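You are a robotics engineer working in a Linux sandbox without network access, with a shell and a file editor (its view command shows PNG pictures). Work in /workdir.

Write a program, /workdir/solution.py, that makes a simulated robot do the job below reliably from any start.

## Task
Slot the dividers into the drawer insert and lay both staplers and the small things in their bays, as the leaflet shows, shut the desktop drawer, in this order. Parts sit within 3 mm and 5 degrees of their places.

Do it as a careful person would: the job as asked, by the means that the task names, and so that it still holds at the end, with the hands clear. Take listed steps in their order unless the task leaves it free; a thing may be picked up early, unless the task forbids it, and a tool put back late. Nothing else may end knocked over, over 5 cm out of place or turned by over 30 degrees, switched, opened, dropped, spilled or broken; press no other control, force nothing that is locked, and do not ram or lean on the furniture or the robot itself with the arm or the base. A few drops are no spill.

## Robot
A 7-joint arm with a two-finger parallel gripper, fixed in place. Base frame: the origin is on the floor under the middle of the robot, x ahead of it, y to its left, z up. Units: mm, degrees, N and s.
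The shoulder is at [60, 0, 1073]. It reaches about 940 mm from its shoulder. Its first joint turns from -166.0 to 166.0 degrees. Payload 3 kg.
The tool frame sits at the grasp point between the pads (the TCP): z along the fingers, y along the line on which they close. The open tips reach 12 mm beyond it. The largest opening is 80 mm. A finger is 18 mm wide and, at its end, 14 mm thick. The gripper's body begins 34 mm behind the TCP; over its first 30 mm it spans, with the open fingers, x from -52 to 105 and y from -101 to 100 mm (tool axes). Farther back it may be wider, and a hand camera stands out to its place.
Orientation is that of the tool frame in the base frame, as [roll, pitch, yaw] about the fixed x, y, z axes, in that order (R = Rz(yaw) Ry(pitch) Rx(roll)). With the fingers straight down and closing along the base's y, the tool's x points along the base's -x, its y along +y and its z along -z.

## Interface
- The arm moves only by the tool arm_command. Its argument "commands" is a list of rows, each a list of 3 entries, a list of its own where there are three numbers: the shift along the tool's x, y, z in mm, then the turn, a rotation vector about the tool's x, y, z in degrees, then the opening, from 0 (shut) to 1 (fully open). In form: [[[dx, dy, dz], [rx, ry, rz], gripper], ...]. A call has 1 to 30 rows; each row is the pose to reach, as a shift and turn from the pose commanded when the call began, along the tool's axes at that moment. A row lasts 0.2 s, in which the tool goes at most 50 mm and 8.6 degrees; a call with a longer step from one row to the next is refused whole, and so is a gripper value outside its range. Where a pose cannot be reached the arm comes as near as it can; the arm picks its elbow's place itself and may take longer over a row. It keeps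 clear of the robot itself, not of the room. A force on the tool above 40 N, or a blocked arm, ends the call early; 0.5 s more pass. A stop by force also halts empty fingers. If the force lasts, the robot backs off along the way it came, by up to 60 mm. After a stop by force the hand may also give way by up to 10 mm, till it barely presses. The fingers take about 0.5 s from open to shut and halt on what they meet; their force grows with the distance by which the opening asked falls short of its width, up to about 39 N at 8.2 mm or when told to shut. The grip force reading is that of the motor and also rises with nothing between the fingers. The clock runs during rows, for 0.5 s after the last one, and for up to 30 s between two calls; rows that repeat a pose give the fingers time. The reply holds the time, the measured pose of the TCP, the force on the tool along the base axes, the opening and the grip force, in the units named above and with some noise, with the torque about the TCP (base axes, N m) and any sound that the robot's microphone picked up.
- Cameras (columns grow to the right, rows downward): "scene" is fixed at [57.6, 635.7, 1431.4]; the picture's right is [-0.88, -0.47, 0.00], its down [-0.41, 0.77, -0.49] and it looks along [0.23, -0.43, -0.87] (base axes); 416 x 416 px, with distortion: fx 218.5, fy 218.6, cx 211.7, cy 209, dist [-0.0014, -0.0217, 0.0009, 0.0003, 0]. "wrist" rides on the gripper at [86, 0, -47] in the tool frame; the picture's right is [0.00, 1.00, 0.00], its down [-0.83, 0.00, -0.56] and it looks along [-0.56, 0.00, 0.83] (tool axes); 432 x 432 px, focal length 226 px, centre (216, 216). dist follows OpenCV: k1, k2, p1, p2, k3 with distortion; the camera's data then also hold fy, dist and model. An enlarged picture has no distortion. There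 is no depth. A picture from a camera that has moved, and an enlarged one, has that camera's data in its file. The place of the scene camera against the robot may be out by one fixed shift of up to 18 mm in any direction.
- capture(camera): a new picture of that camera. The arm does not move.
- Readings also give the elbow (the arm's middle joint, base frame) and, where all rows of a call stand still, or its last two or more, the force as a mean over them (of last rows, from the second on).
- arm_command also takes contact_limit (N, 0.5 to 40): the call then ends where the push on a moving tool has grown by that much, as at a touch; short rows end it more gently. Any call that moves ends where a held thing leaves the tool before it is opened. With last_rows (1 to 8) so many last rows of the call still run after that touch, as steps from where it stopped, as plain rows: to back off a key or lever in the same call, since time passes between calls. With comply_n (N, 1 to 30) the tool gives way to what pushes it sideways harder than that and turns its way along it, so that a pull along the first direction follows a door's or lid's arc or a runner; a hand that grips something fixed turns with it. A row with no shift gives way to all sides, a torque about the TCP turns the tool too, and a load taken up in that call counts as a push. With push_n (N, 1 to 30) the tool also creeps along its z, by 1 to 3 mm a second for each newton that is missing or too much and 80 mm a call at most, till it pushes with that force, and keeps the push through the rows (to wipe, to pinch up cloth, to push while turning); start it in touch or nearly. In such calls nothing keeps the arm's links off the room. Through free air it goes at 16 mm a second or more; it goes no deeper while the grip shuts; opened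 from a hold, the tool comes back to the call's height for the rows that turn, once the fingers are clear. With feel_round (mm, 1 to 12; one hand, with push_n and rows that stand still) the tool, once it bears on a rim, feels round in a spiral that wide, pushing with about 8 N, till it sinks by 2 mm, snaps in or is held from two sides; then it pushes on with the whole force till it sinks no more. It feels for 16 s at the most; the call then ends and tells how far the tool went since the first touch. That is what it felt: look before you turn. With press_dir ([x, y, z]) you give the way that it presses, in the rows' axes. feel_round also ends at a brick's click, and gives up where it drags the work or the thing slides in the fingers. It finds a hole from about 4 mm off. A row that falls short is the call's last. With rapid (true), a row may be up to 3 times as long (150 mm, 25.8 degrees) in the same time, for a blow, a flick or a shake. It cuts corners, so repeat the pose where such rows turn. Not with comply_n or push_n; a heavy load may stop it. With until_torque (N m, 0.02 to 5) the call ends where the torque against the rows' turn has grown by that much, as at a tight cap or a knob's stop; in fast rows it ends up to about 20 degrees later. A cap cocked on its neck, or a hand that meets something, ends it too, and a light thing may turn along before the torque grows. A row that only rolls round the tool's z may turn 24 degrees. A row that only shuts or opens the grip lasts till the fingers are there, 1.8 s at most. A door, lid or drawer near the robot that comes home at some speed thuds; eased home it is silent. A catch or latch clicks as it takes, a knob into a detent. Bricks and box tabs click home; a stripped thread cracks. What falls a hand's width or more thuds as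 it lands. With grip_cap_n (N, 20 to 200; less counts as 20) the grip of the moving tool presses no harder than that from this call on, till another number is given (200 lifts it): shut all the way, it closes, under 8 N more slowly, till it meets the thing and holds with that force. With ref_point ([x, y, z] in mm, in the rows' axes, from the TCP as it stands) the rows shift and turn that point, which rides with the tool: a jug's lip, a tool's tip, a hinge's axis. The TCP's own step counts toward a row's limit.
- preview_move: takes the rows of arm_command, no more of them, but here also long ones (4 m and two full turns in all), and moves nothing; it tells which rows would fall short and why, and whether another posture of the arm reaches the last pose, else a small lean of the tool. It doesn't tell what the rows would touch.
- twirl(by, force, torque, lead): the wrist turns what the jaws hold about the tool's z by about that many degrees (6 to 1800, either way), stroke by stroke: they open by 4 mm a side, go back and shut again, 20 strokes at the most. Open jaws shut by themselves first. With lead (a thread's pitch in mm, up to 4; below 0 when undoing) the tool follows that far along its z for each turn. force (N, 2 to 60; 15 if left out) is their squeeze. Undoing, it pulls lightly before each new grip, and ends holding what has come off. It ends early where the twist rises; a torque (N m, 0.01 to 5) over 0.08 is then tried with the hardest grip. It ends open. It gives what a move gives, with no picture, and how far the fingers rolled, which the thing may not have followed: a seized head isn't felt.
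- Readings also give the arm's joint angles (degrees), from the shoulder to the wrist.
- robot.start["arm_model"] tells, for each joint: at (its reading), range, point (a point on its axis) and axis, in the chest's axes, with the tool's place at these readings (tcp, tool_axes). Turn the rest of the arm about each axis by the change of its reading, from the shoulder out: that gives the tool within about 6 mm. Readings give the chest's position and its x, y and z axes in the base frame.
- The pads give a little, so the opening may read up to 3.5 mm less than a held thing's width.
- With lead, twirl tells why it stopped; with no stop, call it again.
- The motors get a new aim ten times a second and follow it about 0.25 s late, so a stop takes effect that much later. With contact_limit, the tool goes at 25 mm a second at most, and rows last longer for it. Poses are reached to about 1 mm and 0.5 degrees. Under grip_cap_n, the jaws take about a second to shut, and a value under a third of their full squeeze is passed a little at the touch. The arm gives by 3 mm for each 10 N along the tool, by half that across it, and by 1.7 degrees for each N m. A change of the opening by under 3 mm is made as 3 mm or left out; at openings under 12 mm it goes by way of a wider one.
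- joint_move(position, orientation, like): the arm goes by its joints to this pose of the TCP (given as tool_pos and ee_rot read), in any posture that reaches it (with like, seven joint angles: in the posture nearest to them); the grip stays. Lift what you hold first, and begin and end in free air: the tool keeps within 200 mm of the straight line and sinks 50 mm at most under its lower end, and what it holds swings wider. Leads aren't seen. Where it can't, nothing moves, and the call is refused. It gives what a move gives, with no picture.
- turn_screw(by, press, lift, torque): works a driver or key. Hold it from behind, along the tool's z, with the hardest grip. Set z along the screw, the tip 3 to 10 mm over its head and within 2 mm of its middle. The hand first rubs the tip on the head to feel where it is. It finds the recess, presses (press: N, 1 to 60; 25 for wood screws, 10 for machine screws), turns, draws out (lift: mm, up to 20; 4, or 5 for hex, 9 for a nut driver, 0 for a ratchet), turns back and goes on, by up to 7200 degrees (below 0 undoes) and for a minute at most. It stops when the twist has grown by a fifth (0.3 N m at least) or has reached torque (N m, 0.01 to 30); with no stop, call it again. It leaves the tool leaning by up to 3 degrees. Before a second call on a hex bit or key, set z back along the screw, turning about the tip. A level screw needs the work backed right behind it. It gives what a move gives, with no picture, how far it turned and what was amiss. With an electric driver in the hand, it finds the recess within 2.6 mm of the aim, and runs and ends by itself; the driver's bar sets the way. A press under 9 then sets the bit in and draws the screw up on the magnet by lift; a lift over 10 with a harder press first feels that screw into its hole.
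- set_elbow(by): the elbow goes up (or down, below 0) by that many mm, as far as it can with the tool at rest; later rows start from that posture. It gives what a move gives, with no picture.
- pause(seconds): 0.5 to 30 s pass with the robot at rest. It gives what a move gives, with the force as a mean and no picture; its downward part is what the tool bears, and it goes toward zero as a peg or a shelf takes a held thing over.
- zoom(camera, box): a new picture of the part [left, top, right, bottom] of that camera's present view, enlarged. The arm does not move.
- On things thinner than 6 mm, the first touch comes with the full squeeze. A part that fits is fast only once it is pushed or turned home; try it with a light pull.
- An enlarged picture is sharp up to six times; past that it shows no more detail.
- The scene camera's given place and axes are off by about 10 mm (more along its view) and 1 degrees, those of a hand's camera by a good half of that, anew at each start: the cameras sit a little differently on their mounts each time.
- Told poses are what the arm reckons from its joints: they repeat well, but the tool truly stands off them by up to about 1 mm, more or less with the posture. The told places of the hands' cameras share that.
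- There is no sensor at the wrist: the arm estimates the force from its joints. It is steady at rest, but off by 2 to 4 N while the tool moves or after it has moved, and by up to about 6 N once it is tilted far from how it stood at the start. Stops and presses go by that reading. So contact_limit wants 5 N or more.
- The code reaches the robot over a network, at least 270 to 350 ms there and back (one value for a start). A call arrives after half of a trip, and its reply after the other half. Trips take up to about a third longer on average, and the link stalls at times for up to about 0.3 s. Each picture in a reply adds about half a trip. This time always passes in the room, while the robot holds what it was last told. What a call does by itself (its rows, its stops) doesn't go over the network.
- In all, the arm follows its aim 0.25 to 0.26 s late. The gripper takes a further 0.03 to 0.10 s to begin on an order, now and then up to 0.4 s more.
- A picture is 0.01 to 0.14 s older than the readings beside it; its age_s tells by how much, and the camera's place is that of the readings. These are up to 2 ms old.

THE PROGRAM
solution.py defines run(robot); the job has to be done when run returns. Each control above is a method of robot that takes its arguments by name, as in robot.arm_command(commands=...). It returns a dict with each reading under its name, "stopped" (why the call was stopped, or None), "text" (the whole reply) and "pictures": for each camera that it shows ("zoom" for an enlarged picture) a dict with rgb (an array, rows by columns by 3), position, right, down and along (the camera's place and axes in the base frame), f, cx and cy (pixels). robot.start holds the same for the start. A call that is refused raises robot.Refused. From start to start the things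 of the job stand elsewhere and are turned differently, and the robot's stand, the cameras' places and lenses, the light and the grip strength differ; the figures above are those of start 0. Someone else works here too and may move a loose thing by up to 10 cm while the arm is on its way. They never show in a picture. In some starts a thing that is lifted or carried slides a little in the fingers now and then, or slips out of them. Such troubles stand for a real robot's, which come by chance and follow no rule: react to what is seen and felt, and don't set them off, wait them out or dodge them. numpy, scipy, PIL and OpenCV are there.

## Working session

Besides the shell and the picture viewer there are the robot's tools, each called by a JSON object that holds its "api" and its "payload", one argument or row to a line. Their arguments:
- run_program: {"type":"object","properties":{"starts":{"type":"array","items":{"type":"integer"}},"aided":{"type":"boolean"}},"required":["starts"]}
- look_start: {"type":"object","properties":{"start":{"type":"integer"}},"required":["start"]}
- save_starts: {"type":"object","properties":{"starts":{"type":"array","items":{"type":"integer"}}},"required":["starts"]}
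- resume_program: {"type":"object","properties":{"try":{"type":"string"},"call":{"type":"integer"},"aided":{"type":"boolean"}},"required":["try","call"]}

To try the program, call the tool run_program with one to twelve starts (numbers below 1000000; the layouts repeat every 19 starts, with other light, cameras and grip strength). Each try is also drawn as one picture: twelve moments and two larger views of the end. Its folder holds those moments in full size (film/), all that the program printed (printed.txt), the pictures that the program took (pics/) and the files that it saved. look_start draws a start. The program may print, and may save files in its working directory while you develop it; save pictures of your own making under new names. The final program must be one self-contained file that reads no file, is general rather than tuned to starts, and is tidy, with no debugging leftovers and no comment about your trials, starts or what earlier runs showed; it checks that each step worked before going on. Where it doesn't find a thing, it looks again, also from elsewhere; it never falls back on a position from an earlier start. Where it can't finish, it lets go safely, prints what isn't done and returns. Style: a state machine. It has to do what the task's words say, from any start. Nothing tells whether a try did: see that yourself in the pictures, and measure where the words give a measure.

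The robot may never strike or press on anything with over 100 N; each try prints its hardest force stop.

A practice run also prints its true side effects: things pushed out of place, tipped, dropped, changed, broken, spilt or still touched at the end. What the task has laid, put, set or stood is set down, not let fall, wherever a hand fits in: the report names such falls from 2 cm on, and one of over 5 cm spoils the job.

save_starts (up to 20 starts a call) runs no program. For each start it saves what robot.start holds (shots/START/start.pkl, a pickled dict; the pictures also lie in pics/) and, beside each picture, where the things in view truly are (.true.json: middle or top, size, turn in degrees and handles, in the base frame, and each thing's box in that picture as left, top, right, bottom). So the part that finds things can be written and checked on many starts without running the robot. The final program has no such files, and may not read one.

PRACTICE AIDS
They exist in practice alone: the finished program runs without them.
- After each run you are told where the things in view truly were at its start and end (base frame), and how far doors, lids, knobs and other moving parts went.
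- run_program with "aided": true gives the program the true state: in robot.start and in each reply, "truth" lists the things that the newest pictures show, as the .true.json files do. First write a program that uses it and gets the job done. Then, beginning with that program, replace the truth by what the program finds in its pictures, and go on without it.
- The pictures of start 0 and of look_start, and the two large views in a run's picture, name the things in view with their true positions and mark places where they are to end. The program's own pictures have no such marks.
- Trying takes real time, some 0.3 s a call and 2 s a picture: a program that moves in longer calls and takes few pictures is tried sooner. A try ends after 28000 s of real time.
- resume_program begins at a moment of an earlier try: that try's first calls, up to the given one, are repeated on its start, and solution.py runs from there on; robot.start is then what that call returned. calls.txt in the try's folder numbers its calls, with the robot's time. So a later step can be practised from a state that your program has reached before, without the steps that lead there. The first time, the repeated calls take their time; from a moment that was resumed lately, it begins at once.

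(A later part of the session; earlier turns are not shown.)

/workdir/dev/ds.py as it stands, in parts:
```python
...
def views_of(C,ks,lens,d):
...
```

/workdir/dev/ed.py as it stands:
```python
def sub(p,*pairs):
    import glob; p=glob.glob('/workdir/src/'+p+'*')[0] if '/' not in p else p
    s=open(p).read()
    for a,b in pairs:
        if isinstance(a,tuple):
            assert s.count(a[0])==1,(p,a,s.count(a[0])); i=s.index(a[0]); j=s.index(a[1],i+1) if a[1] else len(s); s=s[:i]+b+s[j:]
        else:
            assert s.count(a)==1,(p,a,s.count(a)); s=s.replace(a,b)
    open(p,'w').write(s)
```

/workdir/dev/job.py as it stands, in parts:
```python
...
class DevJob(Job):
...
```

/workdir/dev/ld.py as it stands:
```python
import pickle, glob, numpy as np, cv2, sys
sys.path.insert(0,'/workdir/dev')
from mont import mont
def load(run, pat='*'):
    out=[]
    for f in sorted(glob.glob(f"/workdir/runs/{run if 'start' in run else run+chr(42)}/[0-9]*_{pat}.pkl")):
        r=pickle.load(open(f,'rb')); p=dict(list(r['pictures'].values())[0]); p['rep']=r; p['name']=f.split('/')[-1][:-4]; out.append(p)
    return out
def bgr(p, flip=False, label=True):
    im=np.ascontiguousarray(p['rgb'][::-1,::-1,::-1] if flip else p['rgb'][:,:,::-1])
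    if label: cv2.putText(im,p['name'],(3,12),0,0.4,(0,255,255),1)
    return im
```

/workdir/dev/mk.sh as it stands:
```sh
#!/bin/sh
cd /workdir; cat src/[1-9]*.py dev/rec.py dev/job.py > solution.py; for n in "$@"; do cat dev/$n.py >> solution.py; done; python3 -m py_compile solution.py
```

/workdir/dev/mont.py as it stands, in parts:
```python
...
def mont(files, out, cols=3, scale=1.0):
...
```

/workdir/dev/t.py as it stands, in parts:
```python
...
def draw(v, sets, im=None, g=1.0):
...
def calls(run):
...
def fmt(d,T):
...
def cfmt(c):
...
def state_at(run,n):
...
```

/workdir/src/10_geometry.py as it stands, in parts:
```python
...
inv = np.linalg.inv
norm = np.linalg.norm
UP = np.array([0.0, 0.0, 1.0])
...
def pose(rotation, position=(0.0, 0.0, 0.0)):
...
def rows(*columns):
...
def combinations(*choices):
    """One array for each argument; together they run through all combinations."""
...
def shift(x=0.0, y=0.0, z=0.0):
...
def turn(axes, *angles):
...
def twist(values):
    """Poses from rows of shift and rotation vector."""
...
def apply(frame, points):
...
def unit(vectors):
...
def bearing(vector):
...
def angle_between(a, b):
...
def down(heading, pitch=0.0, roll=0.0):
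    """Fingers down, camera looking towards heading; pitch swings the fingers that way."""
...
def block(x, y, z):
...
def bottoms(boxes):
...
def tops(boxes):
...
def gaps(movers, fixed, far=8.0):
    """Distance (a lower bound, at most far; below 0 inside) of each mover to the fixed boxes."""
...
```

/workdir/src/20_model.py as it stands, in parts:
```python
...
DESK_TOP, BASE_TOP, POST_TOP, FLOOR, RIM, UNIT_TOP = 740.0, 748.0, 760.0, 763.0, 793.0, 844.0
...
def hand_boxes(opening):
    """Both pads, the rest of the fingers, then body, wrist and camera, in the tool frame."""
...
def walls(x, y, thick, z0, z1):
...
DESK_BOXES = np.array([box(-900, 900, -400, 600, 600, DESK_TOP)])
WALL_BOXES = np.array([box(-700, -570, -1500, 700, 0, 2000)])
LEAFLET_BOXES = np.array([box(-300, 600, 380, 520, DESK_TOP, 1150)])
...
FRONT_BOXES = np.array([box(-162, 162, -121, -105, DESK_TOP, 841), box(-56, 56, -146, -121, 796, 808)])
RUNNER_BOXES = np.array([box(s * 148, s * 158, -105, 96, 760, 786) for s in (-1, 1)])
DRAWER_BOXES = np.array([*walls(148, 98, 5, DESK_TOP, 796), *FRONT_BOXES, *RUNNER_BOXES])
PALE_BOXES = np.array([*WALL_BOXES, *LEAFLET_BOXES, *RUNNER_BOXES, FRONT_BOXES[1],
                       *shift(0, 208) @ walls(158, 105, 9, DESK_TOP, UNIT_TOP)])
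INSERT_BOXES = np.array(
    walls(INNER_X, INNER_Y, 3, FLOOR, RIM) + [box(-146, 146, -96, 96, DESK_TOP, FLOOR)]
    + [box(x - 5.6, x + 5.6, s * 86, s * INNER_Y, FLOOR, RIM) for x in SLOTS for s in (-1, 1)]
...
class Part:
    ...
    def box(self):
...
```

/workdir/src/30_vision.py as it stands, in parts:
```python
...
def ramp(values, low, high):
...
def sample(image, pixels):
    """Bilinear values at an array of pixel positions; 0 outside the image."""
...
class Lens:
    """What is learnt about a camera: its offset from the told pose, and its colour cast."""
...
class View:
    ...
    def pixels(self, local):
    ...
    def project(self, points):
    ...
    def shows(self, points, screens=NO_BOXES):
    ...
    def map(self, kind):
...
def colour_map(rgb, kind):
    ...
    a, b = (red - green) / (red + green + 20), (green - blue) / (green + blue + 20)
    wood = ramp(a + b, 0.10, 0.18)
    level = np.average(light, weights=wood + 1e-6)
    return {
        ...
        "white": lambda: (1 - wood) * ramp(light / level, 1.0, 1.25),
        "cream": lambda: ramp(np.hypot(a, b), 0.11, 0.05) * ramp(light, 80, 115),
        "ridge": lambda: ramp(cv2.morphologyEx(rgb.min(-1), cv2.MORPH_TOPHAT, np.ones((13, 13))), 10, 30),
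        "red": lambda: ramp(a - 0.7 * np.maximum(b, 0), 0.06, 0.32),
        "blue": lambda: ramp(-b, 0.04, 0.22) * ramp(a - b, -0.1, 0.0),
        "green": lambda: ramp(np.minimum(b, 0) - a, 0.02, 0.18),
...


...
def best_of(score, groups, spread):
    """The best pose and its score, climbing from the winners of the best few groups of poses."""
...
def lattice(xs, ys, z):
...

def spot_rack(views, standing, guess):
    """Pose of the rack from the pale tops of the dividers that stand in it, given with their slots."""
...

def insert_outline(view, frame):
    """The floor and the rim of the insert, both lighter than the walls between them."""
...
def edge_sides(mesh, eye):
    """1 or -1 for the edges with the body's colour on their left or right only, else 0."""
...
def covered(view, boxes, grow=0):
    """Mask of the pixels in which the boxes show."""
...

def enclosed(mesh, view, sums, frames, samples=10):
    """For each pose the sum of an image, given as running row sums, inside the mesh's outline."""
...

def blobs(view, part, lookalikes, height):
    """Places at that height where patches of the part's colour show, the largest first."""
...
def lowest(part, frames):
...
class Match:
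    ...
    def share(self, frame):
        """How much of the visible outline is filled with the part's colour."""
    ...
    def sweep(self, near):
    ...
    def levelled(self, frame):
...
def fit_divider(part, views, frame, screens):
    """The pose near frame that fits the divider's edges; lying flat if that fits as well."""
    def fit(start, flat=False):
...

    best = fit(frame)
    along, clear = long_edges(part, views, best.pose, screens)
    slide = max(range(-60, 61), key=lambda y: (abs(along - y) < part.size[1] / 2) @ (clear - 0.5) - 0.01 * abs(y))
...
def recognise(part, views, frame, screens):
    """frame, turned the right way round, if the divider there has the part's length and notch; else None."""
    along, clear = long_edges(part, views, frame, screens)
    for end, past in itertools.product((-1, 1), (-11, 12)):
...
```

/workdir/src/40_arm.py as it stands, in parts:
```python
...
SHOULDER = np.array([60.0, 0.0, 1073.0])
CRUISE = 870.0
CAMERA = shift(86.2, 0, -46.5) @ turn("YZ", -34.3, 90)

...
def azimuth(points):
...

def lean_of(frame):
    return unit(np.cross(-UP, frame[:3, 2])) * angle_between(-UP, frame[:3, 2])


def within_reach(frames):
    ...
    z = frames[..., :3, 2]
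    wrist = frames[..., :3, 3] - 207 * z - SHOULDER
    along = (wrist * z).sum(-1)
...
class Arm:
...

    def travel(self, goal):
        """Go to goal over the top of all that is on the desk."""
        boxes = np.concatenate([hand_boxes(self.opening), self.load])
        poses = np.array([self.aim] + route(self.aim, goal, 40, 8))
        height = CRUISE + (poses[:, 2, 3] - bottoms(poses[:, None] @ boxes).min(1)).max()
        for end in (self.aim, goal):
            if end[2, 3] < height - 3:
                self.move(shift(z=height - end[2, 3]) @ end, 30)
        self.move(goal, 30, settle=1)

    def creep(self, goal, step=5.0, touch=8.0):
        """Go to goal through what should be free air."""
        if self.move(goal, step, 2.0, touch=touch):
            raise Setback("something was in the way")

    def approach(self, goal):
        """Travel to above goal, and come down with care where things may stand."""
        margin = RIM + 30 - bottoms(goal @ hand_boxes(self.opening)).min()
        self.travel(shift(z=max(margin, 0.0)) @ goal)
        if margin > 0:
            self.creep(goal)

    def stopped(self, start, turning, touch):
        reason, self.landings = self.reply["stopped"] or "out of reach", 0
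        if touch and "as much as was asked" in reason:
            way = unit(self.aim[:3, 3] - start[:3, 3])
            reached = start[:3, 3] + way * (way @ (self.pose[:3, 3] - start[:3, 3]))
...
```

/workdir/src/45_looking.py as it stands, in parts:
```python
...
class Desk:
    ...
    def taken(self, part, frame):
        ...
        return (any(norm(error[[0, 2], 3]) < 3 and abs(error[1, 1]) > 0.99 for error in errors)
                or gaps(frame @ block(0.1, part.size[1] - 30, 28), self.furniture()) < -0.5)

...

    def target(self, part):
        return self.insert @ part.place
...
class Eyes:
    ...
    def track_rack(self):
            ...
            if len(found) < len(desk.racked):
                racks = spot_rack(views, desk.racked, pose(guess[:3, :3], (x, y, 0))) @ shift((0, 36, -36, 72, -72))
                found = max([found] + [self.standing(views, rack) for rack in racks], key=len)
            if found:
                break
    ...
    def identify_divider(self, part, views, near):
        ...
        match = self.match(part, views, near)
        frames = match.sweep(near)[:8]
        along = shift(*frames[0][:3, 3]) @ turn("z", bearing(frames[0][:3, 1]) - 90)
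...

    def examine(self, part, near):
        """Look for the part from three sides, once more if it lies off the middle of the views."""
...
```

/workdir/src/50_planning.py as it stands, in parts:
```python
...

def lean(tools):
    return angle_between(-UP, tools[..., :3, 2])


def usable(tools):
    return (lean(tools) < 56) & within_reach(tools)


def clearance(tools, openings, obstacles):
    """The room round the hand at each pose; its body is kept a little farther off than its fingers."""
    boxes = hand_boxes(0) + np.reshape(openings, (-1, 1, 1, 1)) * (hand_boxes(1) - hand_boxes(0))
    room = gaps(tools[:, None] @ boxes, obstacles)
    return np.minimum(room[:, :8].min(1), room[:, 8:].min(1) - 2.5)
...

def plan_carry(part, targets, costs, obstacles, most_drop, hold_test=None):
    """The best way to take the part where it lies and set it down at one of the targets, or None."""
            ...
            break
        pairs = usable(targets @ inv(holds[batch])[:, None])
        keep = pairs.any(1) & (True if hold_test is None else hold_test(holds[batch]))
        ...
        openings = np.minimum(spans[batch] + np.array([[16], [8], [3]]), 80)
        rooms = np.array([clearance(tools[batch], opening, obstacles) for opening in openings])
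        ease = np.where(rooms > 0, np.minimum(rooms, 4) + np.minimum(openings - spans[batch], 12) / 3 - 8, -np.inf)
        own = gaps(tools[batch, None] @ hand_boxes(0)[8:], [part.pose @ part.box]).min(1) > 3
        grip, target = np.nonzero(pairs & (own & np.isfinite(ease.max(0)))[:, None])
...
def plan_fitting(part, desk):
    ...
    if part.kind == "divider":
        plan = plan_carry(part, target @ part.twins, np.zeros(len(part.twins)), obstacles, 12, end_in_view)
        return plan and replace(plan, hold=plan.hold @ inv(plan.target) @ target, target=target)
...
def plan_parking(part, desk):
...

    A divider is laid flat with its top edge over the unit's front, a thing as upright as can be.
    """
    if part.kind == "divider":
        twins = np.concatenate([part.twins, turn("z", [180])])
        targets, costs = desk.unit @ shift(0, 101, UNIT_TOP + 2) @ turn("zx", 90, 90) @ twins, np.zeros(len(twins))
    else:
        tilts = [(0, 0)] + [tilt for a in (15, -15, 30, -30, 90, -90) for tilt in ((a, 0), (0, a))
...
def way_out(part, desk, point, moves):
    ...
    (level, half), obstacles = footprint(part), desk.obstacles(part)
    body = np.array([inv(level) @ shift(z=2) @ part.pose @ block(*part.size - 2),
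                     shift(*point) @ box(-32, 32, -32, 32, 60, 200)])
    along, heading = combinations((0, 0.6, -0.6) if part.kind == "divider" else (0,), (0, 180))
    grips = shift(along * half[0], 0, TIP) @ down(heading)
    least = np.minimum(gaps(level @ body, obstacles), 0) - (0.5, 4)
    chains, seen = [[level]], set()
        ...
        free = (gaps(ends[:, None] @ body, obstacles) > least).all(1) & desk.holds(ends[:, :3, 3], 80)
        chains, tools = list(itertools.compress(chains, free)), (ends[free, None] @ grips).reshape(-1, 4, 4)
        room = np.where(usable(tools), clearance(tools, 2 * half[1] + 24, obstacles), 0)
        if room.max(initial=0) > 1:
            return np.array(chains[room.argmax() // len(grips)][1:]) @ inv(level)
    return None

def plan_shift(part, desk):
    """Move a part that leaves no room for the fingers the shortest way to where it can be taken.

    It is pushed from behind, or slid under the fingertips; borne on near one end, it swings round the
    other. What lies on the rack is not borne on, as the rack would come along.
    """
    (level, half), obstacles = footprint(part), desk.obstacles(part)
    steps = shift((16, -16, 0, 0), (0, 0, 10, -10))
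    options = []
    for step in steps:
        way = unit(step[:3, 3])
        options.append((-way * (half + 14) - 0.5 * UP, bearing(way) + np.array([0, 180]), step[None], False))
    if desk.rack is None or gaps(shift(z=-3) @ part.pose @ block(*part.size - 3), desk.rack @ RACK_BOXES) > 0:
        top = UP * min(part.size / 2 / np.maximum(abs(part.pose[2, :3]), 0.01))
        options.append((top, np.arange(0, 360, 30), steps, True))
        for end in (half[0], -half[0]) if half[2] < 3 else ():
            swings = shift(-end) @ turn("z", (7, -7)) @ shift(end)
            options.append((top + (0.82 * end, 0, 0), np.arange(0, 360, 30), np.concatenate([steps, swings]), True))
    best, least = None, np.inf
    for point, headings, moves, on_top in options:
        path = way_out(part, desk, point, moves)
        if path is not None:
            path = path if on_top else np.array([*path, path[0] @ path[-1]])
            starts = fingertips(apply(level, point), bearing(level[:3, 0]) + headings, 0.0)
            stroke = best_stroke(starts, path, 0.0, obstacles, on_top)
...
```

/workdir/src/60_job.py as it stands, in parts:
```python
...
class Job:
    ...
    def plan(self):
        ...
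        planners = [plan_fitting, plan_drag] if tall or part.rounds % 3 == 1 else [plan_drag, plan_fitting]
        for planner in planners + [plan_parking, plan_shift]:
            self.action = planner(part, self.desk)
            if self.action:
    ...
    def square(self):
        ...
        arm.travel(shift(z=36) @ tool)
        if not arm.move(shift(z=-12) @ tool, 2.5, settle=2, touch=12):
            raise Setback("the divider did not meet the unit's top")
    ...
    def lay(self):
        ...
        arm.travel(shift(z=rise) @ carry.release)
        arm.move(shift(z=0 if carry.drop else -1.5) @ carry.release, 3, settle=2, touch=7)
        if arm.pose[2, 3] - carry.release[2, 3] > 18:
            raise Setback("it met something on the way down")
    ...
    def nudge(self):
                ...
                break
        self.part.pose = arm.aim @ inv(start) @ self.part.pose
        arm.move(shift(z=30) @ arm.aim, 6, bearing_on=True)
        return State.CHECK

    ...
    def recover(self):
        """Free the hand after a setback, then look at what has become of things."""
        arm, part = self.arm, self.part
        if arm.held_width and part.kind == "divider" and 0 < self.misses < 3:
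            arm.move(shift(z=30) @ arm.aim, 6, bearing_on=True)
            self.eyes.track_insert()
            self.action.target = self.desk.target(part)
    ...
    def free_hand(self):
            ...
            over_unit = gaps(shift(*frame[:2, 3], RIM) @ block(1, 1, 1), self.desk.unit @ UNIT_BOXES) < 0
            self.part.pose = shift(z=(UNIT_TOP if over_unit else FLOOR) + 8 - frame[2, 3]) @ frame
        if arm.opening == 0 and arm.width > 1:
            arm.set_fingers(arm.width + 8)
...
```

```bash
cd /workdir && cat > tmp/e.py <<'E'
exec(open('dev/ed.py').read())
sub('30',
(('def enclosed(','def blobs('),'''def enclosed(mesh, view, sums, frames, lines=32):
    """For each pose the sum of an image, given as running row sums, inside the mesh's outline."""
    to_camera = inv(view.camera) @ frames
    sides = edge_sides(mesh, inv(to_camera)[:, :3, 3])
    trial, edge = np.nonzero(sides)
    (x0, y0), (x1, y1) = view.pixels(apply(to_camera[trial], mesh[edge, :2])).transpose(1, 2, 0)
    top, bottom = np.full(len(frames), np.inf), np.zeros(len(frames))
    np.minimum.at(top, trial, np.minimum(y0, y1))
    np.maximum.at(bottom, trial, np.maximum(y0, y1))
    top, bottom = np.clip([top, bottom], 0, len(sums) - 1.01)
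    pitch = (bottom - top) / lines
    ys = (top[:, None] + pitch[:, None] * (np.arange(lines) + 0.5))[trial]
    k, line = np.nonzero((ys < y0[:, None]) != (ys < y1[:, None]))
    y = ys[k, line]
    x = np.clip(x0[k] + (y - y0[k]) * (x1 - x0)[k] / (y1 - y0)[k] - 0.5, 0, sums.shape[1] - 1.01)
    signs = sides[trial, edge] * np.sign(y0 - y1)
    return pitch * np.bincount(trial[k], signs[k] * sample(sums, np.c_[x, y]), len(frames))


'''))
sub('20',('''PALE_BOXES = np.array([*WALL_BOXES, *LEAFLET_BOXES, *RUNNER_BOXES, FRONT_BOXES[1],
                       *shift(0, 208) @ walls(158, 105, 9, DESK_TOP, UNIT_TOP)])
''','''PALE_BOXES = np.array([*WALL_BOXES, *LEAFLET_BOXES, *RUNNER_BOXES, FRONT_BOXES[1],
                       *(box(s * 158, s * 166, 95, 321, DESK_TOP, UNIT_TOP) for s in (-1, 1)),
                       *(box(-166, 166, y, y + 7, UNIT_TOP - 8, UNIT_TOP) for y in (95, 314))])
'''))
sub('45',("block(0.1, part.size[1] - 30, 28), self.furniture()) < -0.5)","block(0.1, part.size[1] - 40, 26), self.drawer @ PALE_BOXES) < -0.5)"))
E
python3 tmp/e.py; python3 tmp/dbg.py 022_start30:195 022_start31:104 022_start33:60 021_start19:38 022_start29:335 022_start28:39 022_start30:289 020_start26:252 | cut -c1-170
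```

```text
     [-148.5   19.   778. ] yaw 179.4 tilt 0.0 197 -> [-149.9   19.   777.7] yaw 180.0 tilt 0.1 sup 0.93 share 0.65 m 188 taken True [1. 1.]
     [-152.2   20.2  778.9] yaw -178.2 tilt 10.8 205 -> [-153.2   20.2  778. ] yaw 180.0 tilt 10.6 sup 0.92 share 0.65 m 179 taken True [1. 1.]
     [-153.2   59.8  781.8] yaw -177.9 tilt 14.5 151 -> [-154.2   20.5  778.3] yaw 180.0 tilt 13.8 sup 0.93 share 0.61 m 141 taken True [1.  0.4]
022_start30 195 second p False [-183.9   43.6  771. ] yaw -26.9 tilt 1.9 | TRUE [-173.9   41.2  758. ] yaw -3.0 tilt 0 racked 2 2s
     [ -5.4 138.7 852. ] yaw -90.1 tilt 14.3 2079 -> [ -7.7 139.4 859.9] yaw -89.2 tilt 2.5 sup 0.87 share 0.93 m 2654 taken False [0.1 0.2]
022_start31 104 first pl True [ -7.7 139.4 859.9] yaw -89.2 tilt 2.5 | TRUE [ -8.4 139.2 862. ] yaw -90.3 tilt 0 racked 1 0s
     [-370.   -97.7  749. ] yaw 172.0 tilt 104.8 2191 -> [-369.6  -97.3  746.3] yaw 172.0 tilt 104.0 sup 1.00 share 0.92 m 2173 taken False [0. 0.]
     [-371.5 -106.2  754.3] yaw 172.1 tilt 110.3 2162 -> [-369.6  -97.4  746.3] yaw 172.0 tilt 104.0 sup 0.99 share 0.92 m 2173 taken False [0. 0.]
     [-373.9 -117.4  767. ] yaw 172.1 tilt 58.5 2148 -> [-369.8  -99.5  748.4] yaw 172.0 tilt 71.1 sup 0.62 share 0.91 m 2146 taken False [0. 0.]
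022_start33 60 first pl True [-369.6  -97.3  746.3] yaw -8.0 tilt 104.0 | TRUE [-371.2  -97.8  746. ] yaw 172.2 tilt 104 racked 3 2s
     [-354.5  -17.7  746.4] yaw 165.9 tilt 107.1 1770 -> [-354.4  -18.6  747.1] yaw 165.9 tilt 106.4 sup 1.00 share 0.89 m 1756 taken False [0.1 0.1]
     [-354.4  -17.7  746.4] yaw 165.8 tilt 107.1 1769 -> [-354.4  -18.6  747.1] yaw 165.9 tilt 106.4 sup 1.00 share 0.89 m 1756 taken False [0.1 0.1]
     [-354.5  -17.9  746.5] yaw 165.8 tilt 107.1 1769 -> [-354.4  -18.6  747.1] yaw 165.9 tilt 106.4 sup 1.00 share 0.89 m 1756 taken False [0.1 0.1]
021_start19 38 first pl True [-354.4  -18.6  747.1] yaw 165.9 tilt 106.4 | TRUE [-353.4  -18.   747. ] yaw 166.1 tilt 106 racked 3 2s
     [ -3.9  86.1 801.4] yaw 40.1 tilt 87.5 3349 -> [ -4.4  85.9 801.9] yaw 40.4 tilt 85.0 sup 0.98 share 0.93 m 3300 taken False [ 1.  13.8]
     [ -4.   86.1 801.4] yaw 40.1 tilt 87.2 3349 -> [ -4.4  85.9 801.9] yaw 40.4 tilt 85.0 sup 0.98 share 0.93 m 3300 taken False [ 1.  13.8]
     [ -4.   86.1 801.4] yaw 40.1 tilt 87.3 3350 -> [ -4.4  85.9 801.9] yaw 40.4 tilt 85.0 sup 0.98 share 0.93 m 3300 taken False [ 1.  13.8]
     [ -4.4  85.9 801.9] yaw -139.6 tilt 95.0 1306 -> [ -3.9  86.3 801.5] yaw -139.6 tilt 92.0 sup 0.96 share 0.85 m 1298 taken False [8.3 1. ]
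022_start29 335 notched  True [ -3.9  86.3 801.5] yaw -139.6 tilt 92.0 | TRUE [ -3.6  85.8 801. ] yaw 0.0 tilt 93 racked 1 2s
     [-131.8   26.7  800.1] yaw -168.1 tilt 137.1 839 -> [-138.1   80.   807.4] yaw -173.6 tilt 137.5 sup 0.49 share 0.67 m 762 taken False [1. 1.]
     [-132.1   26.8  799.9] yaw -168.7 tilt 137.7 839 -> [-132.9   27.4  797. ] yaw -173.6 tilt 137.7 sup 0.42 share 0.65 m 761 taken False [1. 0.]
     [-133.3   23.7  800.1] yaw -168.8 tilt 143.0 840 -> [-134.1   24.6  796.5] yaw -173.7 tilt 143.1 sup 0.42 share 0.66 m 766 taken False [1. 0.]
022_start28 39 first pl True [-138.1   80.   807.4] yaw 6.4 tilt 137.5 | TRUE [-299.1   37.9  766. ] yaw -8.2 tilt 0 racked 3 2s
     [-30.1  12.2 765. ] yaw 174.9 tilt 90.0 1171 -> [-32.   -0.7 765. ] yaw 179.2 tilt 90.0 sup 0.09 share 0.62 m 1061 taken False [0. 0.]
     [-37.3  18.1 781. ] yaw 177.1 tilt 0.0 848 -> [-37.5  18.  782.4] yaw 177.2 tilt 0.4 sup 0.03 share 0.65 m 839 taken False [0. 0.]
     [-32.6  11.7 782.2] yaw 175.3 tilt 62.7 1267 -> [-32.9  11.8 781.8] yaw 175.4 tilt 62.8 sup 0.02 share 0.63 m 1265 taken False [0. 0.]
022_start30 289 second p False [-153.4   -6.2  765. ] yaw 0.0 tilt 0.8 | TRUE [-173.9   41.2  758. ] yaw -3.0 tilt 0 racked 2 2s
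     [-15.7 139.4 852. ] yaw 90.2 tilt 14.7 2130 -> [-20.2 141.1 856.4] yaw 93.4 tilt 11.2 sup 0.67 share 0.93 m 2500 taken False [0.2 1. ]
020_start26 252 first pl True [-20.2 141.1 856.4] yaw 93.4 tilt 11.2 | TRUE [-17.7 139.4 862. ] yaw 89.9 tilt 0 racked 3 0s
```

```bash
cd /workdir && cat > tmp/a.py <<'E'
exec(open('/workdir/dev/ds.py').read())
ims=[]
for r,a,T in (('022_start30',195,shift(-173.9,41.2,758)@turn('z',-3)),('022_start28',39,shift(-298.5,37.9,766)@turn('z',-8.2))):
    C=calls(r); lens,d=state_at(r,a); ks=[k for k in range(a+1,a+20) if C[k][0]=='zoom'][3:6]; vs=views_of(C,ks,lens,d)
    p=[p for p in d.parts if not p.placed][0]; T=d.drawer@T; m=Eyes(None,d).match(p,vs,T[:3,3]); f=fit_divider(p,vs,T,m.screens)
    print(m(T[None]),m.share(T),f.support,fmt(d,f.pose),fmt(d,d.rack))
    ims+=[draw(v,[]) for v in vs]
    for v in vs:
        im=np.dstack([v.map('cream')*255]*3); im[...,2]=np.where(covered(v,d.lookalikes(p),1),200,im[...,2]); ims.append(im.astype(np.uint8)[::-1,::-1])
mont(ims,'/workdir/tmp/m.png',6,0.62)
E
python3 tmp/a.py
```

```text
[-621.52] 0.3645914270850662 1.0 [-174.    41.6  757.8] yaw -2.9 tilt 0.0 [-268.6   18.5    0. ] yaw -4.3 tilt 0.0
[364.42] 0.7180826000143621 1.0 [-299.2   37.5  766.5] yaw -7.8 tilt 0.1 [-265.4   31.7   -0. ] yaw -2.2 tilt 0.0
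```

View /workdir/tmp/m.png

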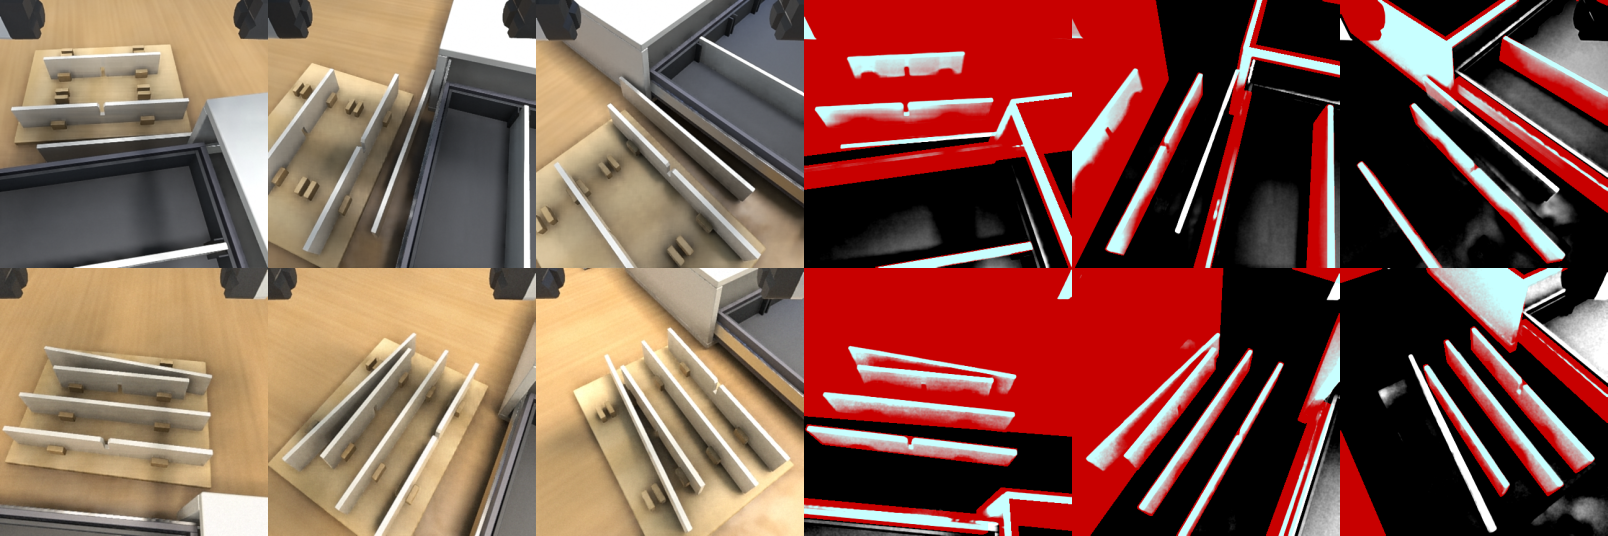

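```bash
cd /workdir && cat > tmp/e.py <<'E'
exec(open('dev/ed.py').read())
sub('20',("-1500, 700, 0, 2000","-1500, 700, DESK_TOP, 2000"))
sub('30',
(('def spot_rack(','def insert_outline'),'''def spot_standing(views, standing, guess, most_turn, lookalikes):
    """The level frame round guess in which dividers stand at the given poses, by their pale tops."""
    points = np.vstack([apply(frame, lattice((0,), np.linspace(-0.48, 0.48, 12) * part.size[1], 18))
                        for part, frame in standing.items()])
    ridges = [(view, cv2.GaussianBlur(view.map("ridge") * ~covered(view, lookalikes), (0, 0), 4)) for view in views]

    def score(frames):
        shown = sum(sample(ridge, view.pixels(apply(inv(view.camera) @ frames, points))).mean(-1)
                    for view, ridge in ridges)
        return shown * (1 + 0.02 * frames[:, :3, 0] @ guess[:3, 0])

    places = shift(*combinations(range(-120, 121, 5), range(-120, 121, 20)))
    groups = [guess @ turn("z", yaw) @ places for yaw in range(-most_turn, most_turn, 4)]
    return best_of(score, groups, (2, 8, 0, 0, 0, 2))[0]


'''),
('''        "ridge": lambda: ramp(cv2.morphologyEx(rgb.min(-1), cv2.MORPH_TOPHAT, np.ones((13, 13))), 10, 30),
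''','''        "ridge": lambda: (ramp(cv2.morphologyEx(rgb.min(-1), cv2.MORPH_TOPHAT, np.ones((13, 13))), 10, 30)
                          * ramp(light, 80, 115)),
'''),
('''has the part's length and notch; else None."""
''','''has the part's colour, length and notch."""
    upper = (abs(frame[2, :3]) == abs(frame[2, :3]).max()) * np.sign(frame[2, :3])
    points = apply(frame, (upper + rows(0, np.linspace(-0.9, 0.9, 20), 0)) * part.size / 2)
    cream = [sample(view.map("cream"), view.project(points[view.shows(points, screens)])) for view in views]
    if (np.concatenate(cream) - 0.6).sum() < 3:
        return None
'''))
sub('45',
('''                racks = spot_rack(views, desk.racked, pose(guess[:3, :3], (x, y, 0))) @ shift((0, 36, -36, 72, -72))
                found = max([found] + [self.standing(views, rack) for rack in racks], key=len)
''','''                rack = spot_standing(views, desk.racked, pose(guess[:3, :3], (x, y, 0)),
                                     180 if desk.rack is None else 60, desk.drawer @ PALE_BOXES)
                found = max([found] + [self.standing(views, rack @ shift(36 * k)) for k in (0, 1, -1, 2, -2)], key=len)
'''),
(('        frames = match.sweep(near)[:8]','    def examine('),'''        frames = match.sweep(near)[:6]
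        frames.append(match.levelled(shift(*frames[0][:3, 3]) @ turn("yz", 90, bearing(frames[0][:3, 1]) - 90)))
        for upright in shift(z=np.array([DESK_TOP, BASE_TOP, FLOOR, UNIT_TOP]) + 18):
            frames.append(spot_standing(views, {part: upright}, shift(*near[:2]), 92, desk.lookalikes(part)) @ upright)
        fits = [fit for fit in (fit_divider(part, views, frame, match.screens) for frame in frames)
                if fit.support > 0.55 and desk.holds(fit.pose[:3, 3]) and not desk.taken(part, fit.pose)]
        fits.sort(key=lambda fit: -fit.support * fit.count ** 0.3 * (1 + 0.2 * desk.bears(part, fit.pose)))
        frames = (recognise(part, views, fit.pose, match.screens) for fit in fits)
        return next((frame for frame in frames if frame is not None), None)

'''))
E
python3 tmp/e.py; time python3 tmp/idt2.py 022 021 020
```

```text
63 [0.79 1.25 5.5 ]
99.0 022_start30 289 second p False [-153.4   -6.2  765. ] yaw 0.0 tilt 0.8 | TRUE [-173.9   41.2  758. ] yaw -3.0 tilt 0 racked 2 2s
2.1 022_start31 72 first pl True [ -0.7  97.3 844.3] yaw -89.9 tilt 95.0 | TRUE [  0.5  97.4 846. ] yaw 89.7 tilt 90 racked 1 1s
2.3 022_start31 104 first pl True [ -7.7 139.4 859.9] yaw -89.2 tilt 2.5 | TRUE [ -8.4 139.2 862. ] yaw -90.3 tilt 0 racked 1 0s
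99.0 022_start31 265 notched  False [-261.    16.6  771. ] yaw 161.8 tilt 0.7 | TRUE [ -0.8   0.5 781. ] yaw 179.7 tilt 0 racked 1 2s
99.0 022_start34 169 notched  False [-58.1  83.8 771. ] yaw -66.7 tilt 2.3 | TRUE [-193.3   36.7  783. ] yaw -0.1 tilt 90 racked 1 2s
99.0 022_start34 206 notched  False [ -0.3  99.9 846. ] yaw -90.0 tilt 90.0 | TRUE [ -0.8  99.9 846. ] yaw 89.9 tilt 90 racked 1 2s
99.0 022_start35 136 second p False [ -0.3  99.9 846. ] yaw 90.0 tilt 90.0 | TRUE [  0.2 100.2 846. ] yaw -90.1 tilt 90 racked 2 2s
99.0 021_start24 186 short di False [ -0.1  99.9 846. ] yaw -90.0 tilt 90.0 | TRUE [  0.2 100.  846. ] yaw 89.4 tilt 90 racked 0 2s
6.3 020_start26 252 first pl True [-20.2 141.1 856.4] yaw 93.4 tilt 11.2 | TRUE [-17.7 139.4 862. ] yaw 89.9 tilt 0 racked 3 0s
real	0m41.781s
user	1m14.449s
sys	0m7.532s
```

```bash
cd /workdir && cat > tmp/e.py <<'E'
exec(open('dev/ed.py').read())
sub('30',
('''        "cream": lambda: ramp(np.hypot(a, b), 0.11, 0.05) * ramp(light, 80, 115),
        "ridge": lambda: (ramp(cv2.morphologyEx(rgb.min(-1), cv2.MORPH_TOPHAT, np.ones((13, 13))), 10, 30)
                          * ramp(light, 80, 115)),
''','''        "whitish": lambda: bright * ramp(np.hypot(a, b), 0.14, 0.08),
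        "cream": lambda: bright * ramp(np.hypot(a, b), 0.11, 0.05),
        "ridge": lambda: bright * ramp(cv2.morphologyEx(rgb.min(-1), cv2.MORPH_TOPHAT, np.ones((13, 13))), 10, 30),
'''),
("    wood = ramp(a + b, 0.10, 0.18)\n","    wood, bright = ramp(a + b, 0.10, 0.18), ramp(light, 80, 115)\n"),
('cream = [sample(view.map("cream"),','whitish = [sample(view.map("whitish"),'),("np.concatenate(cream)","np.concatenate(whitish)"),
('''    best = fit(frame)
''','''    roll = math.degrees(math.atan(frame[2, 0] / frame[2, 2])) if abs(frame[2, 0]) < 0.4 else 0.0
    top = shift(z=math.copysign(18, frame[2, 2]))
    best = fit(frame @ top @ turn("y", roll) @ inv(top))
'''),
('fits the divider\'s edges; lying flat if that fits as well."""','fits the divider\'s edges; on edge if it nearly is, flat if that fits as well."""'))
sub('40',
('''def lean_of(frame):
    return unit(np.cross(-UP, frame[:3, 2])) * angle_between(-UP, frame[:3, 2])
''','''def lean(tools):
    return angle_between(-UP, tools[..., :3, 2])


def lean_of(tool):
    return unit(np.cross(-UP, tool[:3, 2])) * lean(tool)


def upright(tool):
    """The pose at the same height in which the hand hangs straight under the wrist."""
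    return twist([*apply(tool, (0, 0, -WRIST))[:2], tool[2, 3], *-lean_of(tool)]) @ pose(tool[:3, :3])
'''),
("CRUISE = 870.0\n","WRIST, CRUISE = 207.0, 870.0\n"),("- 207 * z -","- WRIST * z -"),
(('    def travel(self','    def creep('),'''    def travel(self, goal):
        """Go to goal over the top of all that is on the desk.

        A hand that leans far is set upright for the way, so that the wrist does not turn over.
        """
        stops = [self.aim, *(upright(end) for end in (self.aim, goal) if lean(end) > 27), goal]
        poses = np.array([self.aim] + [on for leg in zip(stops, stops[1:]) for on in route(*leg, 40, 8)])
        boxes = np.concatenate([hand_boxes(self.opening), self.load])
        height = CRUISE + (poses[:, 2, 3] - bottoms(poses[:, None] @ boxes).min(1)).max()
        for stop in stops:
            raised = shift(z=max(height - stop[2, 3], 0)) @ stop
            if min(norm(raised - self.aim), norm(raised - goal)) > 3:
                self.move(raised, 30)
        self.move(goal, 30, settle=1)

    def unwind(self, goal):
        """If the wrist has turned over, go up and by the joints to goal in the usual posture."""
        if abs(self.reply["joint angles"][4]) > 115:
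            self.send(route(self.aim, shift(z=max(goal[2, 3] - self.aim[2, 3], 0)) @ self.aim, 20, 8))
            self.read(self.robot.joint_move(
                position=goal[:3, 3].tolist(), like=[float(azimuth(goal[:3, 3])), 0, 0, 120, 0, 60, -45],
                orientation=Rotation.from_matrix(goal[:3, :3]).as_euler("xyz", degrees=True).tolist()))
            self.aim, self.landings = self.pose, 0
            self.check_hold()

'''))
sub('45',('''    def target(self, part):''','''    def liftable(self, part, frames):
        """Whether the part would lie clear of the hollows in and under the furniture."""
        return gaps(frames @ block(*part.size - 3), self.furniture()) > -2.5

    def target(self, part):'''))
sub('50',
('''def lean(tools):
    return angle_between(-UP, tools[..., :3, 2])


def usable(tools):
    return (lean(tools) < 56) & within_reach(tools)
''','''def usable(tools, most_lean=56):
    return (lean(tools) < most_lean) & within_reach(tools)
'''),
("most_drop, hold_test=None):","most_drop, most_lean=56, hold_test=None):"),
("pairs = usable(targets @ inv(holds[batch])[:, None])","pairs = usable(targets @ inv(holds[batch])[:, None], most_lean)"),
('''        rooms = np.array([clearance(tools[batch], opening, obstacles) for opening in openings])
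''','''        rooms = np.array([clearance(tools[batch], opening, obstacles) for opening in openings])
        rooms[:, rooms[-1] < -0.5] = -1
'''),
("obstacles, 12, end_in_view)","obstacles, 12, 22, end_in_view)"),
('''    A divider is laid flat with its top edge over the unit's front, a thing as upright as can be.
''','''    A divider is stood there, or laid with its top edge over the unit's front; a thing as upright as can be.
'''),
('''        targets, costs = desk.unit @ shift(0, 101, UNIT_TOP + 2) @ turn("zx", 90, 90) @ twins, np.zeros(len(twins))
''','''        places = shift(0, (125, 101), UNIT_TOP + np.array([18, 2])) @ turn("zx", 90, (0, 90))
        targets, costs = (desk.unit @ places[:, None] @ twins).reshape(-1, 4, 4), np.repeat((0.0, 12.0), len(twins))
'''),
('''    body = np.array([inv(level) @ shift(z=2) @ part.pose @ block(*part.size - 2),
''','''    body = np.array([inv(level) @ shift(z=2) @ part.pose @ block(*np.maximum(part.size - 8, 2)),
'''),
("- (0.5, 4)","- (1, 4)"),
('''        chains, tools = list(itertools.compress(chains, free)), (ends[free, None] @ grips).reshape(-1, 4, 4)
        room = np.where(usable(tools), clearance(tools, 2 * half[1] + 24, obstacles), 0)
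''','''        chains, tools = list(itertools.compress(chains, free)), (ends[free, None] @ grips).reshape(-1, 4, 4)
        clear = usable(tools) & desk.liftable(part, ends[free] @ inv(level) @ part.pose).repeat(len(grips))
        room = clear * clearance(tools, 2 * half[1] + 24, obstacles)
'''),
("(0, 0.6, -0.6)","(0, 0.8, -0.8)"),
("bearing(way) + np.array([0, 180]), step","np.arange(0, 360, 90), step"),
('''        for end in (half[0], -half[0]) if half[2] < 3 else ():
''','''        lies_flat = min(abs(level[2, 3] + half[2] - z) for z in (DESK_TOP, FLOOR, UNIT_TOP)) < 6 and half[2] < 4
        for end in (half[0], -half[0]) if lies_flat else ():
'''))
sub('60',
('''        for planner in planners + [plan_parking, plan_shift]:
''','''        planners = planners + [plan_parking] if self.desk.liftable(part, part.pose) else []
        for planner in [plan_shift] * (len(part.failed_grips) == 3) + planners + [plan_shift]:
'''),
("if not arm.move(shift(z=-12) @ tool","if not arm.move(shift(z=-20) @ tool"),
('''        arm.move(shift(z=0 if carry.drop else -1.5) @ carry.release, 3, settle=2, touch=7)
''','''        arm.move(shift(z=0 if carry.drop else -1.5 if carry.final else -12) @ carry.release, 3, settle=2, touch=7)
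'''),
('''        self.part.pose = arm.aim @ inv(start) @ self.part.pose
''','''        self.part.pose = arm.aim @ inv(start) @ self.part.pose
        self.part.failed_grips.clear()
'''),
('''        arm, part = self.arm, self.part
        if arm.held_width and part.kind''','''        arm, part = self.arm, self.part
        if self.desk.drawer is not None and "out of reach" in arm.reply["text"]:
            arm.unwind(self.desk.drawer @ shift(0, -60, 1030) @ down(130))
        if arm.held_width and part.kind'''),
('''            self.part.pose = shift(z=(UNIT_TOP if over_unit else FLOOR) + 8 - frame[2, 3]) @ frame
''','''            self.part.pose = shift(z=(UNIT_TOP if over_unit else BASE_TOP) - lowest(self.part, frame)) @ frame
'''))
E
python3 tmp/e.py; time python3 tmp/idt2.py 022 021 020;  cat > tmp/a.py <<'E'
exec(open('/workdir/dev/t.py').read())
for r,n in (('022_start28',122),('022_start29',322),('022_start32',140),('022_start34',217),('021_start24',192)):
    lens,d=state_at(r,n)
    for p in d.parts:
        if p.pose is not None and not p.placed and p not in d.racked:
            t=time.time(); s=plan_shift(p,d)
            print(r,n,p.name,fmt(d,p.pose),d.liftable(p,p.pose))
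            print('   fit',cfmt(plan_fitting(p,d)),'\n   park',cfmt(plan_parking(p,d)))
            print('   ',s and (s.on_top,fmt(d,s.start),len(s.path),fmt(d,s.path[-1]@p.pose)),'%.1fs'%(time.time()-t))
E
python3 tmp/a.py
```

```text
63 [0.73 1.13 1.83]
156.4 022_start30 289 second p True [-151.9  -71.2  864.5] yaw -2.4 tilt 2.1 | TRUE [-173.9   41.2  758. ] yaw -3.0 tilt 0 racked 2 3s
2.1 022_start31 72 first pl True [ -0.7  97.3 844.3] yaw -89.9 tilt 95.0 | TRUE [  0.5  97.4 846. ] yaw 89.7 tilt 90 racked 1 1s
2.3 022_start31 104 first pl True [ -7.7 139.4 859.9] yaw -89.2 tilt 2.5 | TRUE [ -8.4 139.2 862. ] yaw -90.3 tilt 0 racked 1 1s
99.0 022_start31 265 notched  False [-261.    16.6  771. ] yaw 161.8 tilt 0.7 | TRUE [ -0.8   0.5 781. ] yaw 179.7 tilt 0 racked 1 2s
99.0 022_start34 169 notched  False [-58.1  83.8 771. ] yaw -66.7 tilt 2.3 | TRUE [-193.3   36.7  783. ] yaw -0.1 tilt 90 racked 1 2s
6.3 020_start26 252 first pl True [-20.2 141.1 856.4] yaw 93.4 tilt 11.2 | TRUE [-17.7 139.4 862. ] yaw 89.9 tilt 0 racked 3 0s
022_start28 122 second plain divider [-182.6   60.1  748.4] yaw -0.0 tilt 107.2 True
   fit None 
   park None
    None 9.6s
022_start29 322 notched divider [-26.8  75.8 802.1] yaw -86.5 tilt 92.0 False
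   fit None 
   park None
    (True, '[-26.8  75.8 816.1] yaw 93.5 tilt 180.0', 4, '[-24.3  35.9 802.1] yaw -86.5 tilt 92.0') 7.4s
022_start32 140 first plain divider [-16.9  19.8 765. ] yaw -78.0 tilt 90.0 True
   fit None 
   park None
    (True, '[ 53.4  29.  784.3] yaw -108.0 tilt 140.9', 12, '[-56.  -13.6 765. ] yaw -50.0 tilt 90.0') 11.0s
022_start34 217 notched divider [ -0.3  99.9 846. ] yaw -90.0 tilt 90.0 True
   fit tcp [-0.  -4.5 17. ] depth 13.0 open 35.9 w 4.0 lean 40->5 spin -135->-45 drop 0 
   park tcp [-0. -0. 17.] depth 13.0 open 35.9 w 4.0 lean 40->0 spin 40->-140 drop 0
    (True, '[ -0.3  99.9 860. ] yaw 150.0 tilt 180.0', 1, '[ 15.7  99.9 846. ] yaw -90.0 tilt 90.0') 3.5s
021_start24 192 short divider [  0.  100.2 846. ] yaw -89.8 tilt 90.0 True
   fit tcp [ 0.  0. 20.] depth 10.0 open 32.3 w 4.0 lean 40->0 spin 39->45 drop 12 
   park tcp [-0. -0. 17.] depth 13.0 open 35.9 w 4.0 lean 40->0 spin -141->39 drop 0
    (True, '[  0.  100.2 860. ] yaw 150.2 tilt 180.0', 1, '[ 16.  100.3 846. ] yaw -89.8 tilt 90.0') 5.1s
real	0m40.344s
user	1m11.121s
sys	0m7.913s
```

```bash
cd /workdir && cat > tmp/e.py <<'E'
exec(open('dev/ed.py').read())
sub('45',('''                if fit.support > 0.55 and desk.holds(fit.pose[:3, 3]) and not desk.taken(part, fit.pose)]
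        fits.sort(key=lambda fit: -fit.support * fit.count ** 0.3 * (1 + 0.2 * desk.bears(part, fit.pose)))
''','''                if fit.support > (0.55 if desk.bears(part, fit.pose) else 0.9)
                and desk.holds(fit.pose[:3, 3]) and not desk.taken(part, fit.pose)]
        fits.sort(key=lambda fit: -fit.support * fit.count ** 0.3)
'''))
E
python3 tmp/e.py; cat > tmp/sh.py <<'E'
exec(open('/workdir/dev/t.py').read())
bs=best_stroke; wo=way_out
def way_out(part,desk,point,moves):
    r=wo(part,desk,point,moves); print('  way',point.round(),len(moves),None if r is None else (len(r),fmt(d,r[-1]@p.pose))); return r
def best_stroke(starts,path,*a):
    s=bs(starts,path,*a); print('     stroke',s and (len(s.path),fmt(d,s.start)),'best start room %.1f'%clearance(starts,0,a[1]).max()); return s
for a in sys.argv[1:]:
    r,n=a.split(':'); lens,d=state_at(r,int(n))
    for p in d.parts:
        if p.pose is not None and not p.placed and p not in d.racked:
            print(p.name,fmt(d,p.pose),'rack',fmt(d,d.rack)); s=plan_shift(p,d)
E
python3 tmp/sh.py 022_start28:122
```

```text
second plain divider [-182.6   60.1  748.4] yaw -0.0 tilt 107.2 rack [-264.8   32.2   -0. ] yaw -2.1 tilt 0.0
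  way [-107.   -0.   -0.] 1 None
  way [107.  -0.  -0.] 1 (9, '[-182.7  -83.9  748.4] yaw -0.0 tilt 107.2')
     stroke None best start room -11.4
  way [ -0. -32.  -0.] 1 None
  way [-0. 32. -0.] 1 None
```

```bash
cd /workdir && cat > tmp/e.py <<'E'
exec(open('dev/ed.py').read())
sub('50',(('def plan_shift(','    best, least = None, np.inf'),'''def plan_shift(part, desk):
    """Move a part that leaves no room for the fingers the shortest way to where it can be taken.

    It is pushed from behind, or slid under the fingertips; borne on near one end, it swings round the other.
    """
    (level, half), obstacles = footprint(part), desk.obstacles(part)
    steps = shift((16, -16, 0, 0), (0, 0, 10, -10))
    top = UP * min(part.size / 2 / np.maximum(abs(part.pose[2, :3]), 0.01))
    options = [(-unit(step[:3, 3]) * (half + 14) - 0.5 * UP, step[None]) for step in steps] + [(top, steps)]
    for end in (half[0], -half[0]) if part.kind == "divider" and abs(part.pose[2, 1]) < 0.05 else ():
        if gaps(level @ box(0.8 * end, end, -half[1] + 2, half[1] - 2, -half[2] - 2, -half[2]), obstacles) < 0:
            swings = shift(-end) @ turn("z", (7, -7)) @ shift(end)
            options.append((top + (0.8 * end, 0, 0), np.concatenate([steps, swings]) if half[2] < 4 else steps))
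'''),
('''    for point, headings, moves, on_top in options:
        path = way_out(part, desk, point, moves)
''','''    for point, moves in options:
        path, on_top = way_out(part, desk, point, moves), len(moves) > 1
'''),
("bearing(level[:3, 0]) + headings, 0.0)","bearing(level[:3, 0]) + np.arange(0, 360, 30 if on_top else 90), 0.0)"))
E
python3 tmp/e.py; python3 tmp/sh.py 022_start28:122; cat > dev/res.py <<'E'
# python3 dev/res.py RUN N STATE PARTINDEX : writes dev/resume.py
import sys,pickle
run,n,state,idx=sys.argv[1:5]; f=open(f'/workdir/runs/{run}/desk.pkl','rb'); S=None
while True:
    try: s=pickle.load(f)
    except Exception: break
    if s['n']<=int(n): S=s
open('/workdir/dev/resume.py','w').write(f'''
def _survey(self):
    S=_pk.loads({pickle.dumps(S)!r}); d=self.desk
    d.drawer,d.unit,d.insert,d.rack=S['drawer'],S['unit'],S['insert'],S['rack']
    for p,(T,pl,rk,ro) in zip(d.parts,S['parts']):
        p.pose,p.placed=T,pl
        if not rk: d.racked.pop(p,None)
    self.arm.lens=Lens(S['mount'],S['gains']); self.part=d.parts[{idx}]
    return State.{state}
DevJob.survey=_survey
'''+(f'''
_ch=DevJob.choose
DevJob.choose=lambda self: State.DONE if self.desk.parts[{idx}].placed else _ch(self)
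''' if len(sys.argv)>5 else ''))
E
python3 dev/res.py 022_start28 122 FIND 1 only; dev/mk.sh resume
```

```text
second plain divider [-182.6   60.1  748.4] yaw -0.0 tilt 107.2 rack [-264.8   32.2   -0. ] yaw -2.1 tilt 0.0
  way [-107.   -0.   -0.] 1 None
  way [107.  -0.  -0.] 1 (9, '[-182.7  -83.9  748.4] yaw -0.0 tilt 107.2')
     stroke None best start room -11.4
  way [ -0. -32.  -0.] 1 None
  way [-0. 32. -0.] 1 None
  way [0. 0. 2.] 4 None
  way [74.  0.  2.] 4 (9, '[-182.7  -83.9  748.4] yaw -0.0 tilt 107.2')
     stroke None best start room -4.2
  way [-74.   0.   2.] 4 None
```

{"api": "resume_program", "payload": {
  "try": "022_start28",
  "call": 122,
  "aided": true
}}

```text
start 28: the program ran to its end; ended at 2128 s after 886 calls; force stops 0; side effects: none; picture: runs/023_start28/film.png
truly, at the start (base frame, mm): plain divider middle [192.0, 700.0, 766.0], turned -47.0 degrees; plain divider middle [240.0, 647.0, 766.0], turned -47.0 degrees; notched divider middle [265.0, 620.0, 766.0], turned -47.0 degrees; short divider middle [217.0, 674.0, 766.0], turned -47.0 degrees; red stapler middle [559.0, 283.0, 773.0], turned 135.0 degrees; blue stapler middle [609.0, 232.0, 773.0], turned 135.0 degrees; yellow staple refill middle [616.0, 54.0, 757.0], turned -30.0 degrees; green staple remover middle [736.0, 130.0, 757.0], turned 149.0 degrees; orange tape roll middle [730.0, 239.0, 757.0], turned -45.0 degrees; desktop drawer middle [358.0, 414.0, 777.0], slid to 200.0 (shut 0.0, open 200.0); drawer insert middle [394.0, 451.0, 776.0], turned -45.0 degrees; divider rack middle [228.0, 660.0, 750.0], turned -47.0 degrees
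truly, at the end (base frame, mm): plain divider middle [356.0, 507.0, 781.0], turned -44.0 degrees; plain divider middle [491.0, 581.0, 846.0], turned 45.0 degrees; notched divider middle [472.0, 569.0, 862.0], turned -135.0 degrees; short divider middle [217.0, 675.0, 766.0], turned -47.0 degrees; red stapler middle [559.0, 283.0, 773.0], turned 135.0 degrees; blue stapler middle [609.0, 232.0, 773.0], turned 135.0 degrees; yellow staple refill middle [616.0, 54.0, 757.0], turned -30.0 degrees; green staple remover middle [736.0, 130.0, 757.0], turned 149.0 degrees; orange tape roll middle [730.0, 239.0, 757.0], turned -45.0 degrees; desktop drawer middle [370.0, 419.0, 777.0], slid to 187.0 (shut 0.0, open 200.0); desktop drawer unit middle [541.0, 596.0, 792.0], turned -44.0 degrees; drawer insert middle [408.0, 456.0, 776.0], turned -44.0 degrees; drawer leaflet middle [712.0, 786.0, 873.0], turned -44.0 degrees; divider rack middle [228.0, 660.0, 750.0], turned -47.0 degrees; stationery board middle [615.0, 226.0, 744.0], turned -45.0 degrees
truly, parts that move: desktop drawer slides from 0 (shut) to 200 (open) mm: 200 at the start, 186.9 to 200 on the way, 187 at the end
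```

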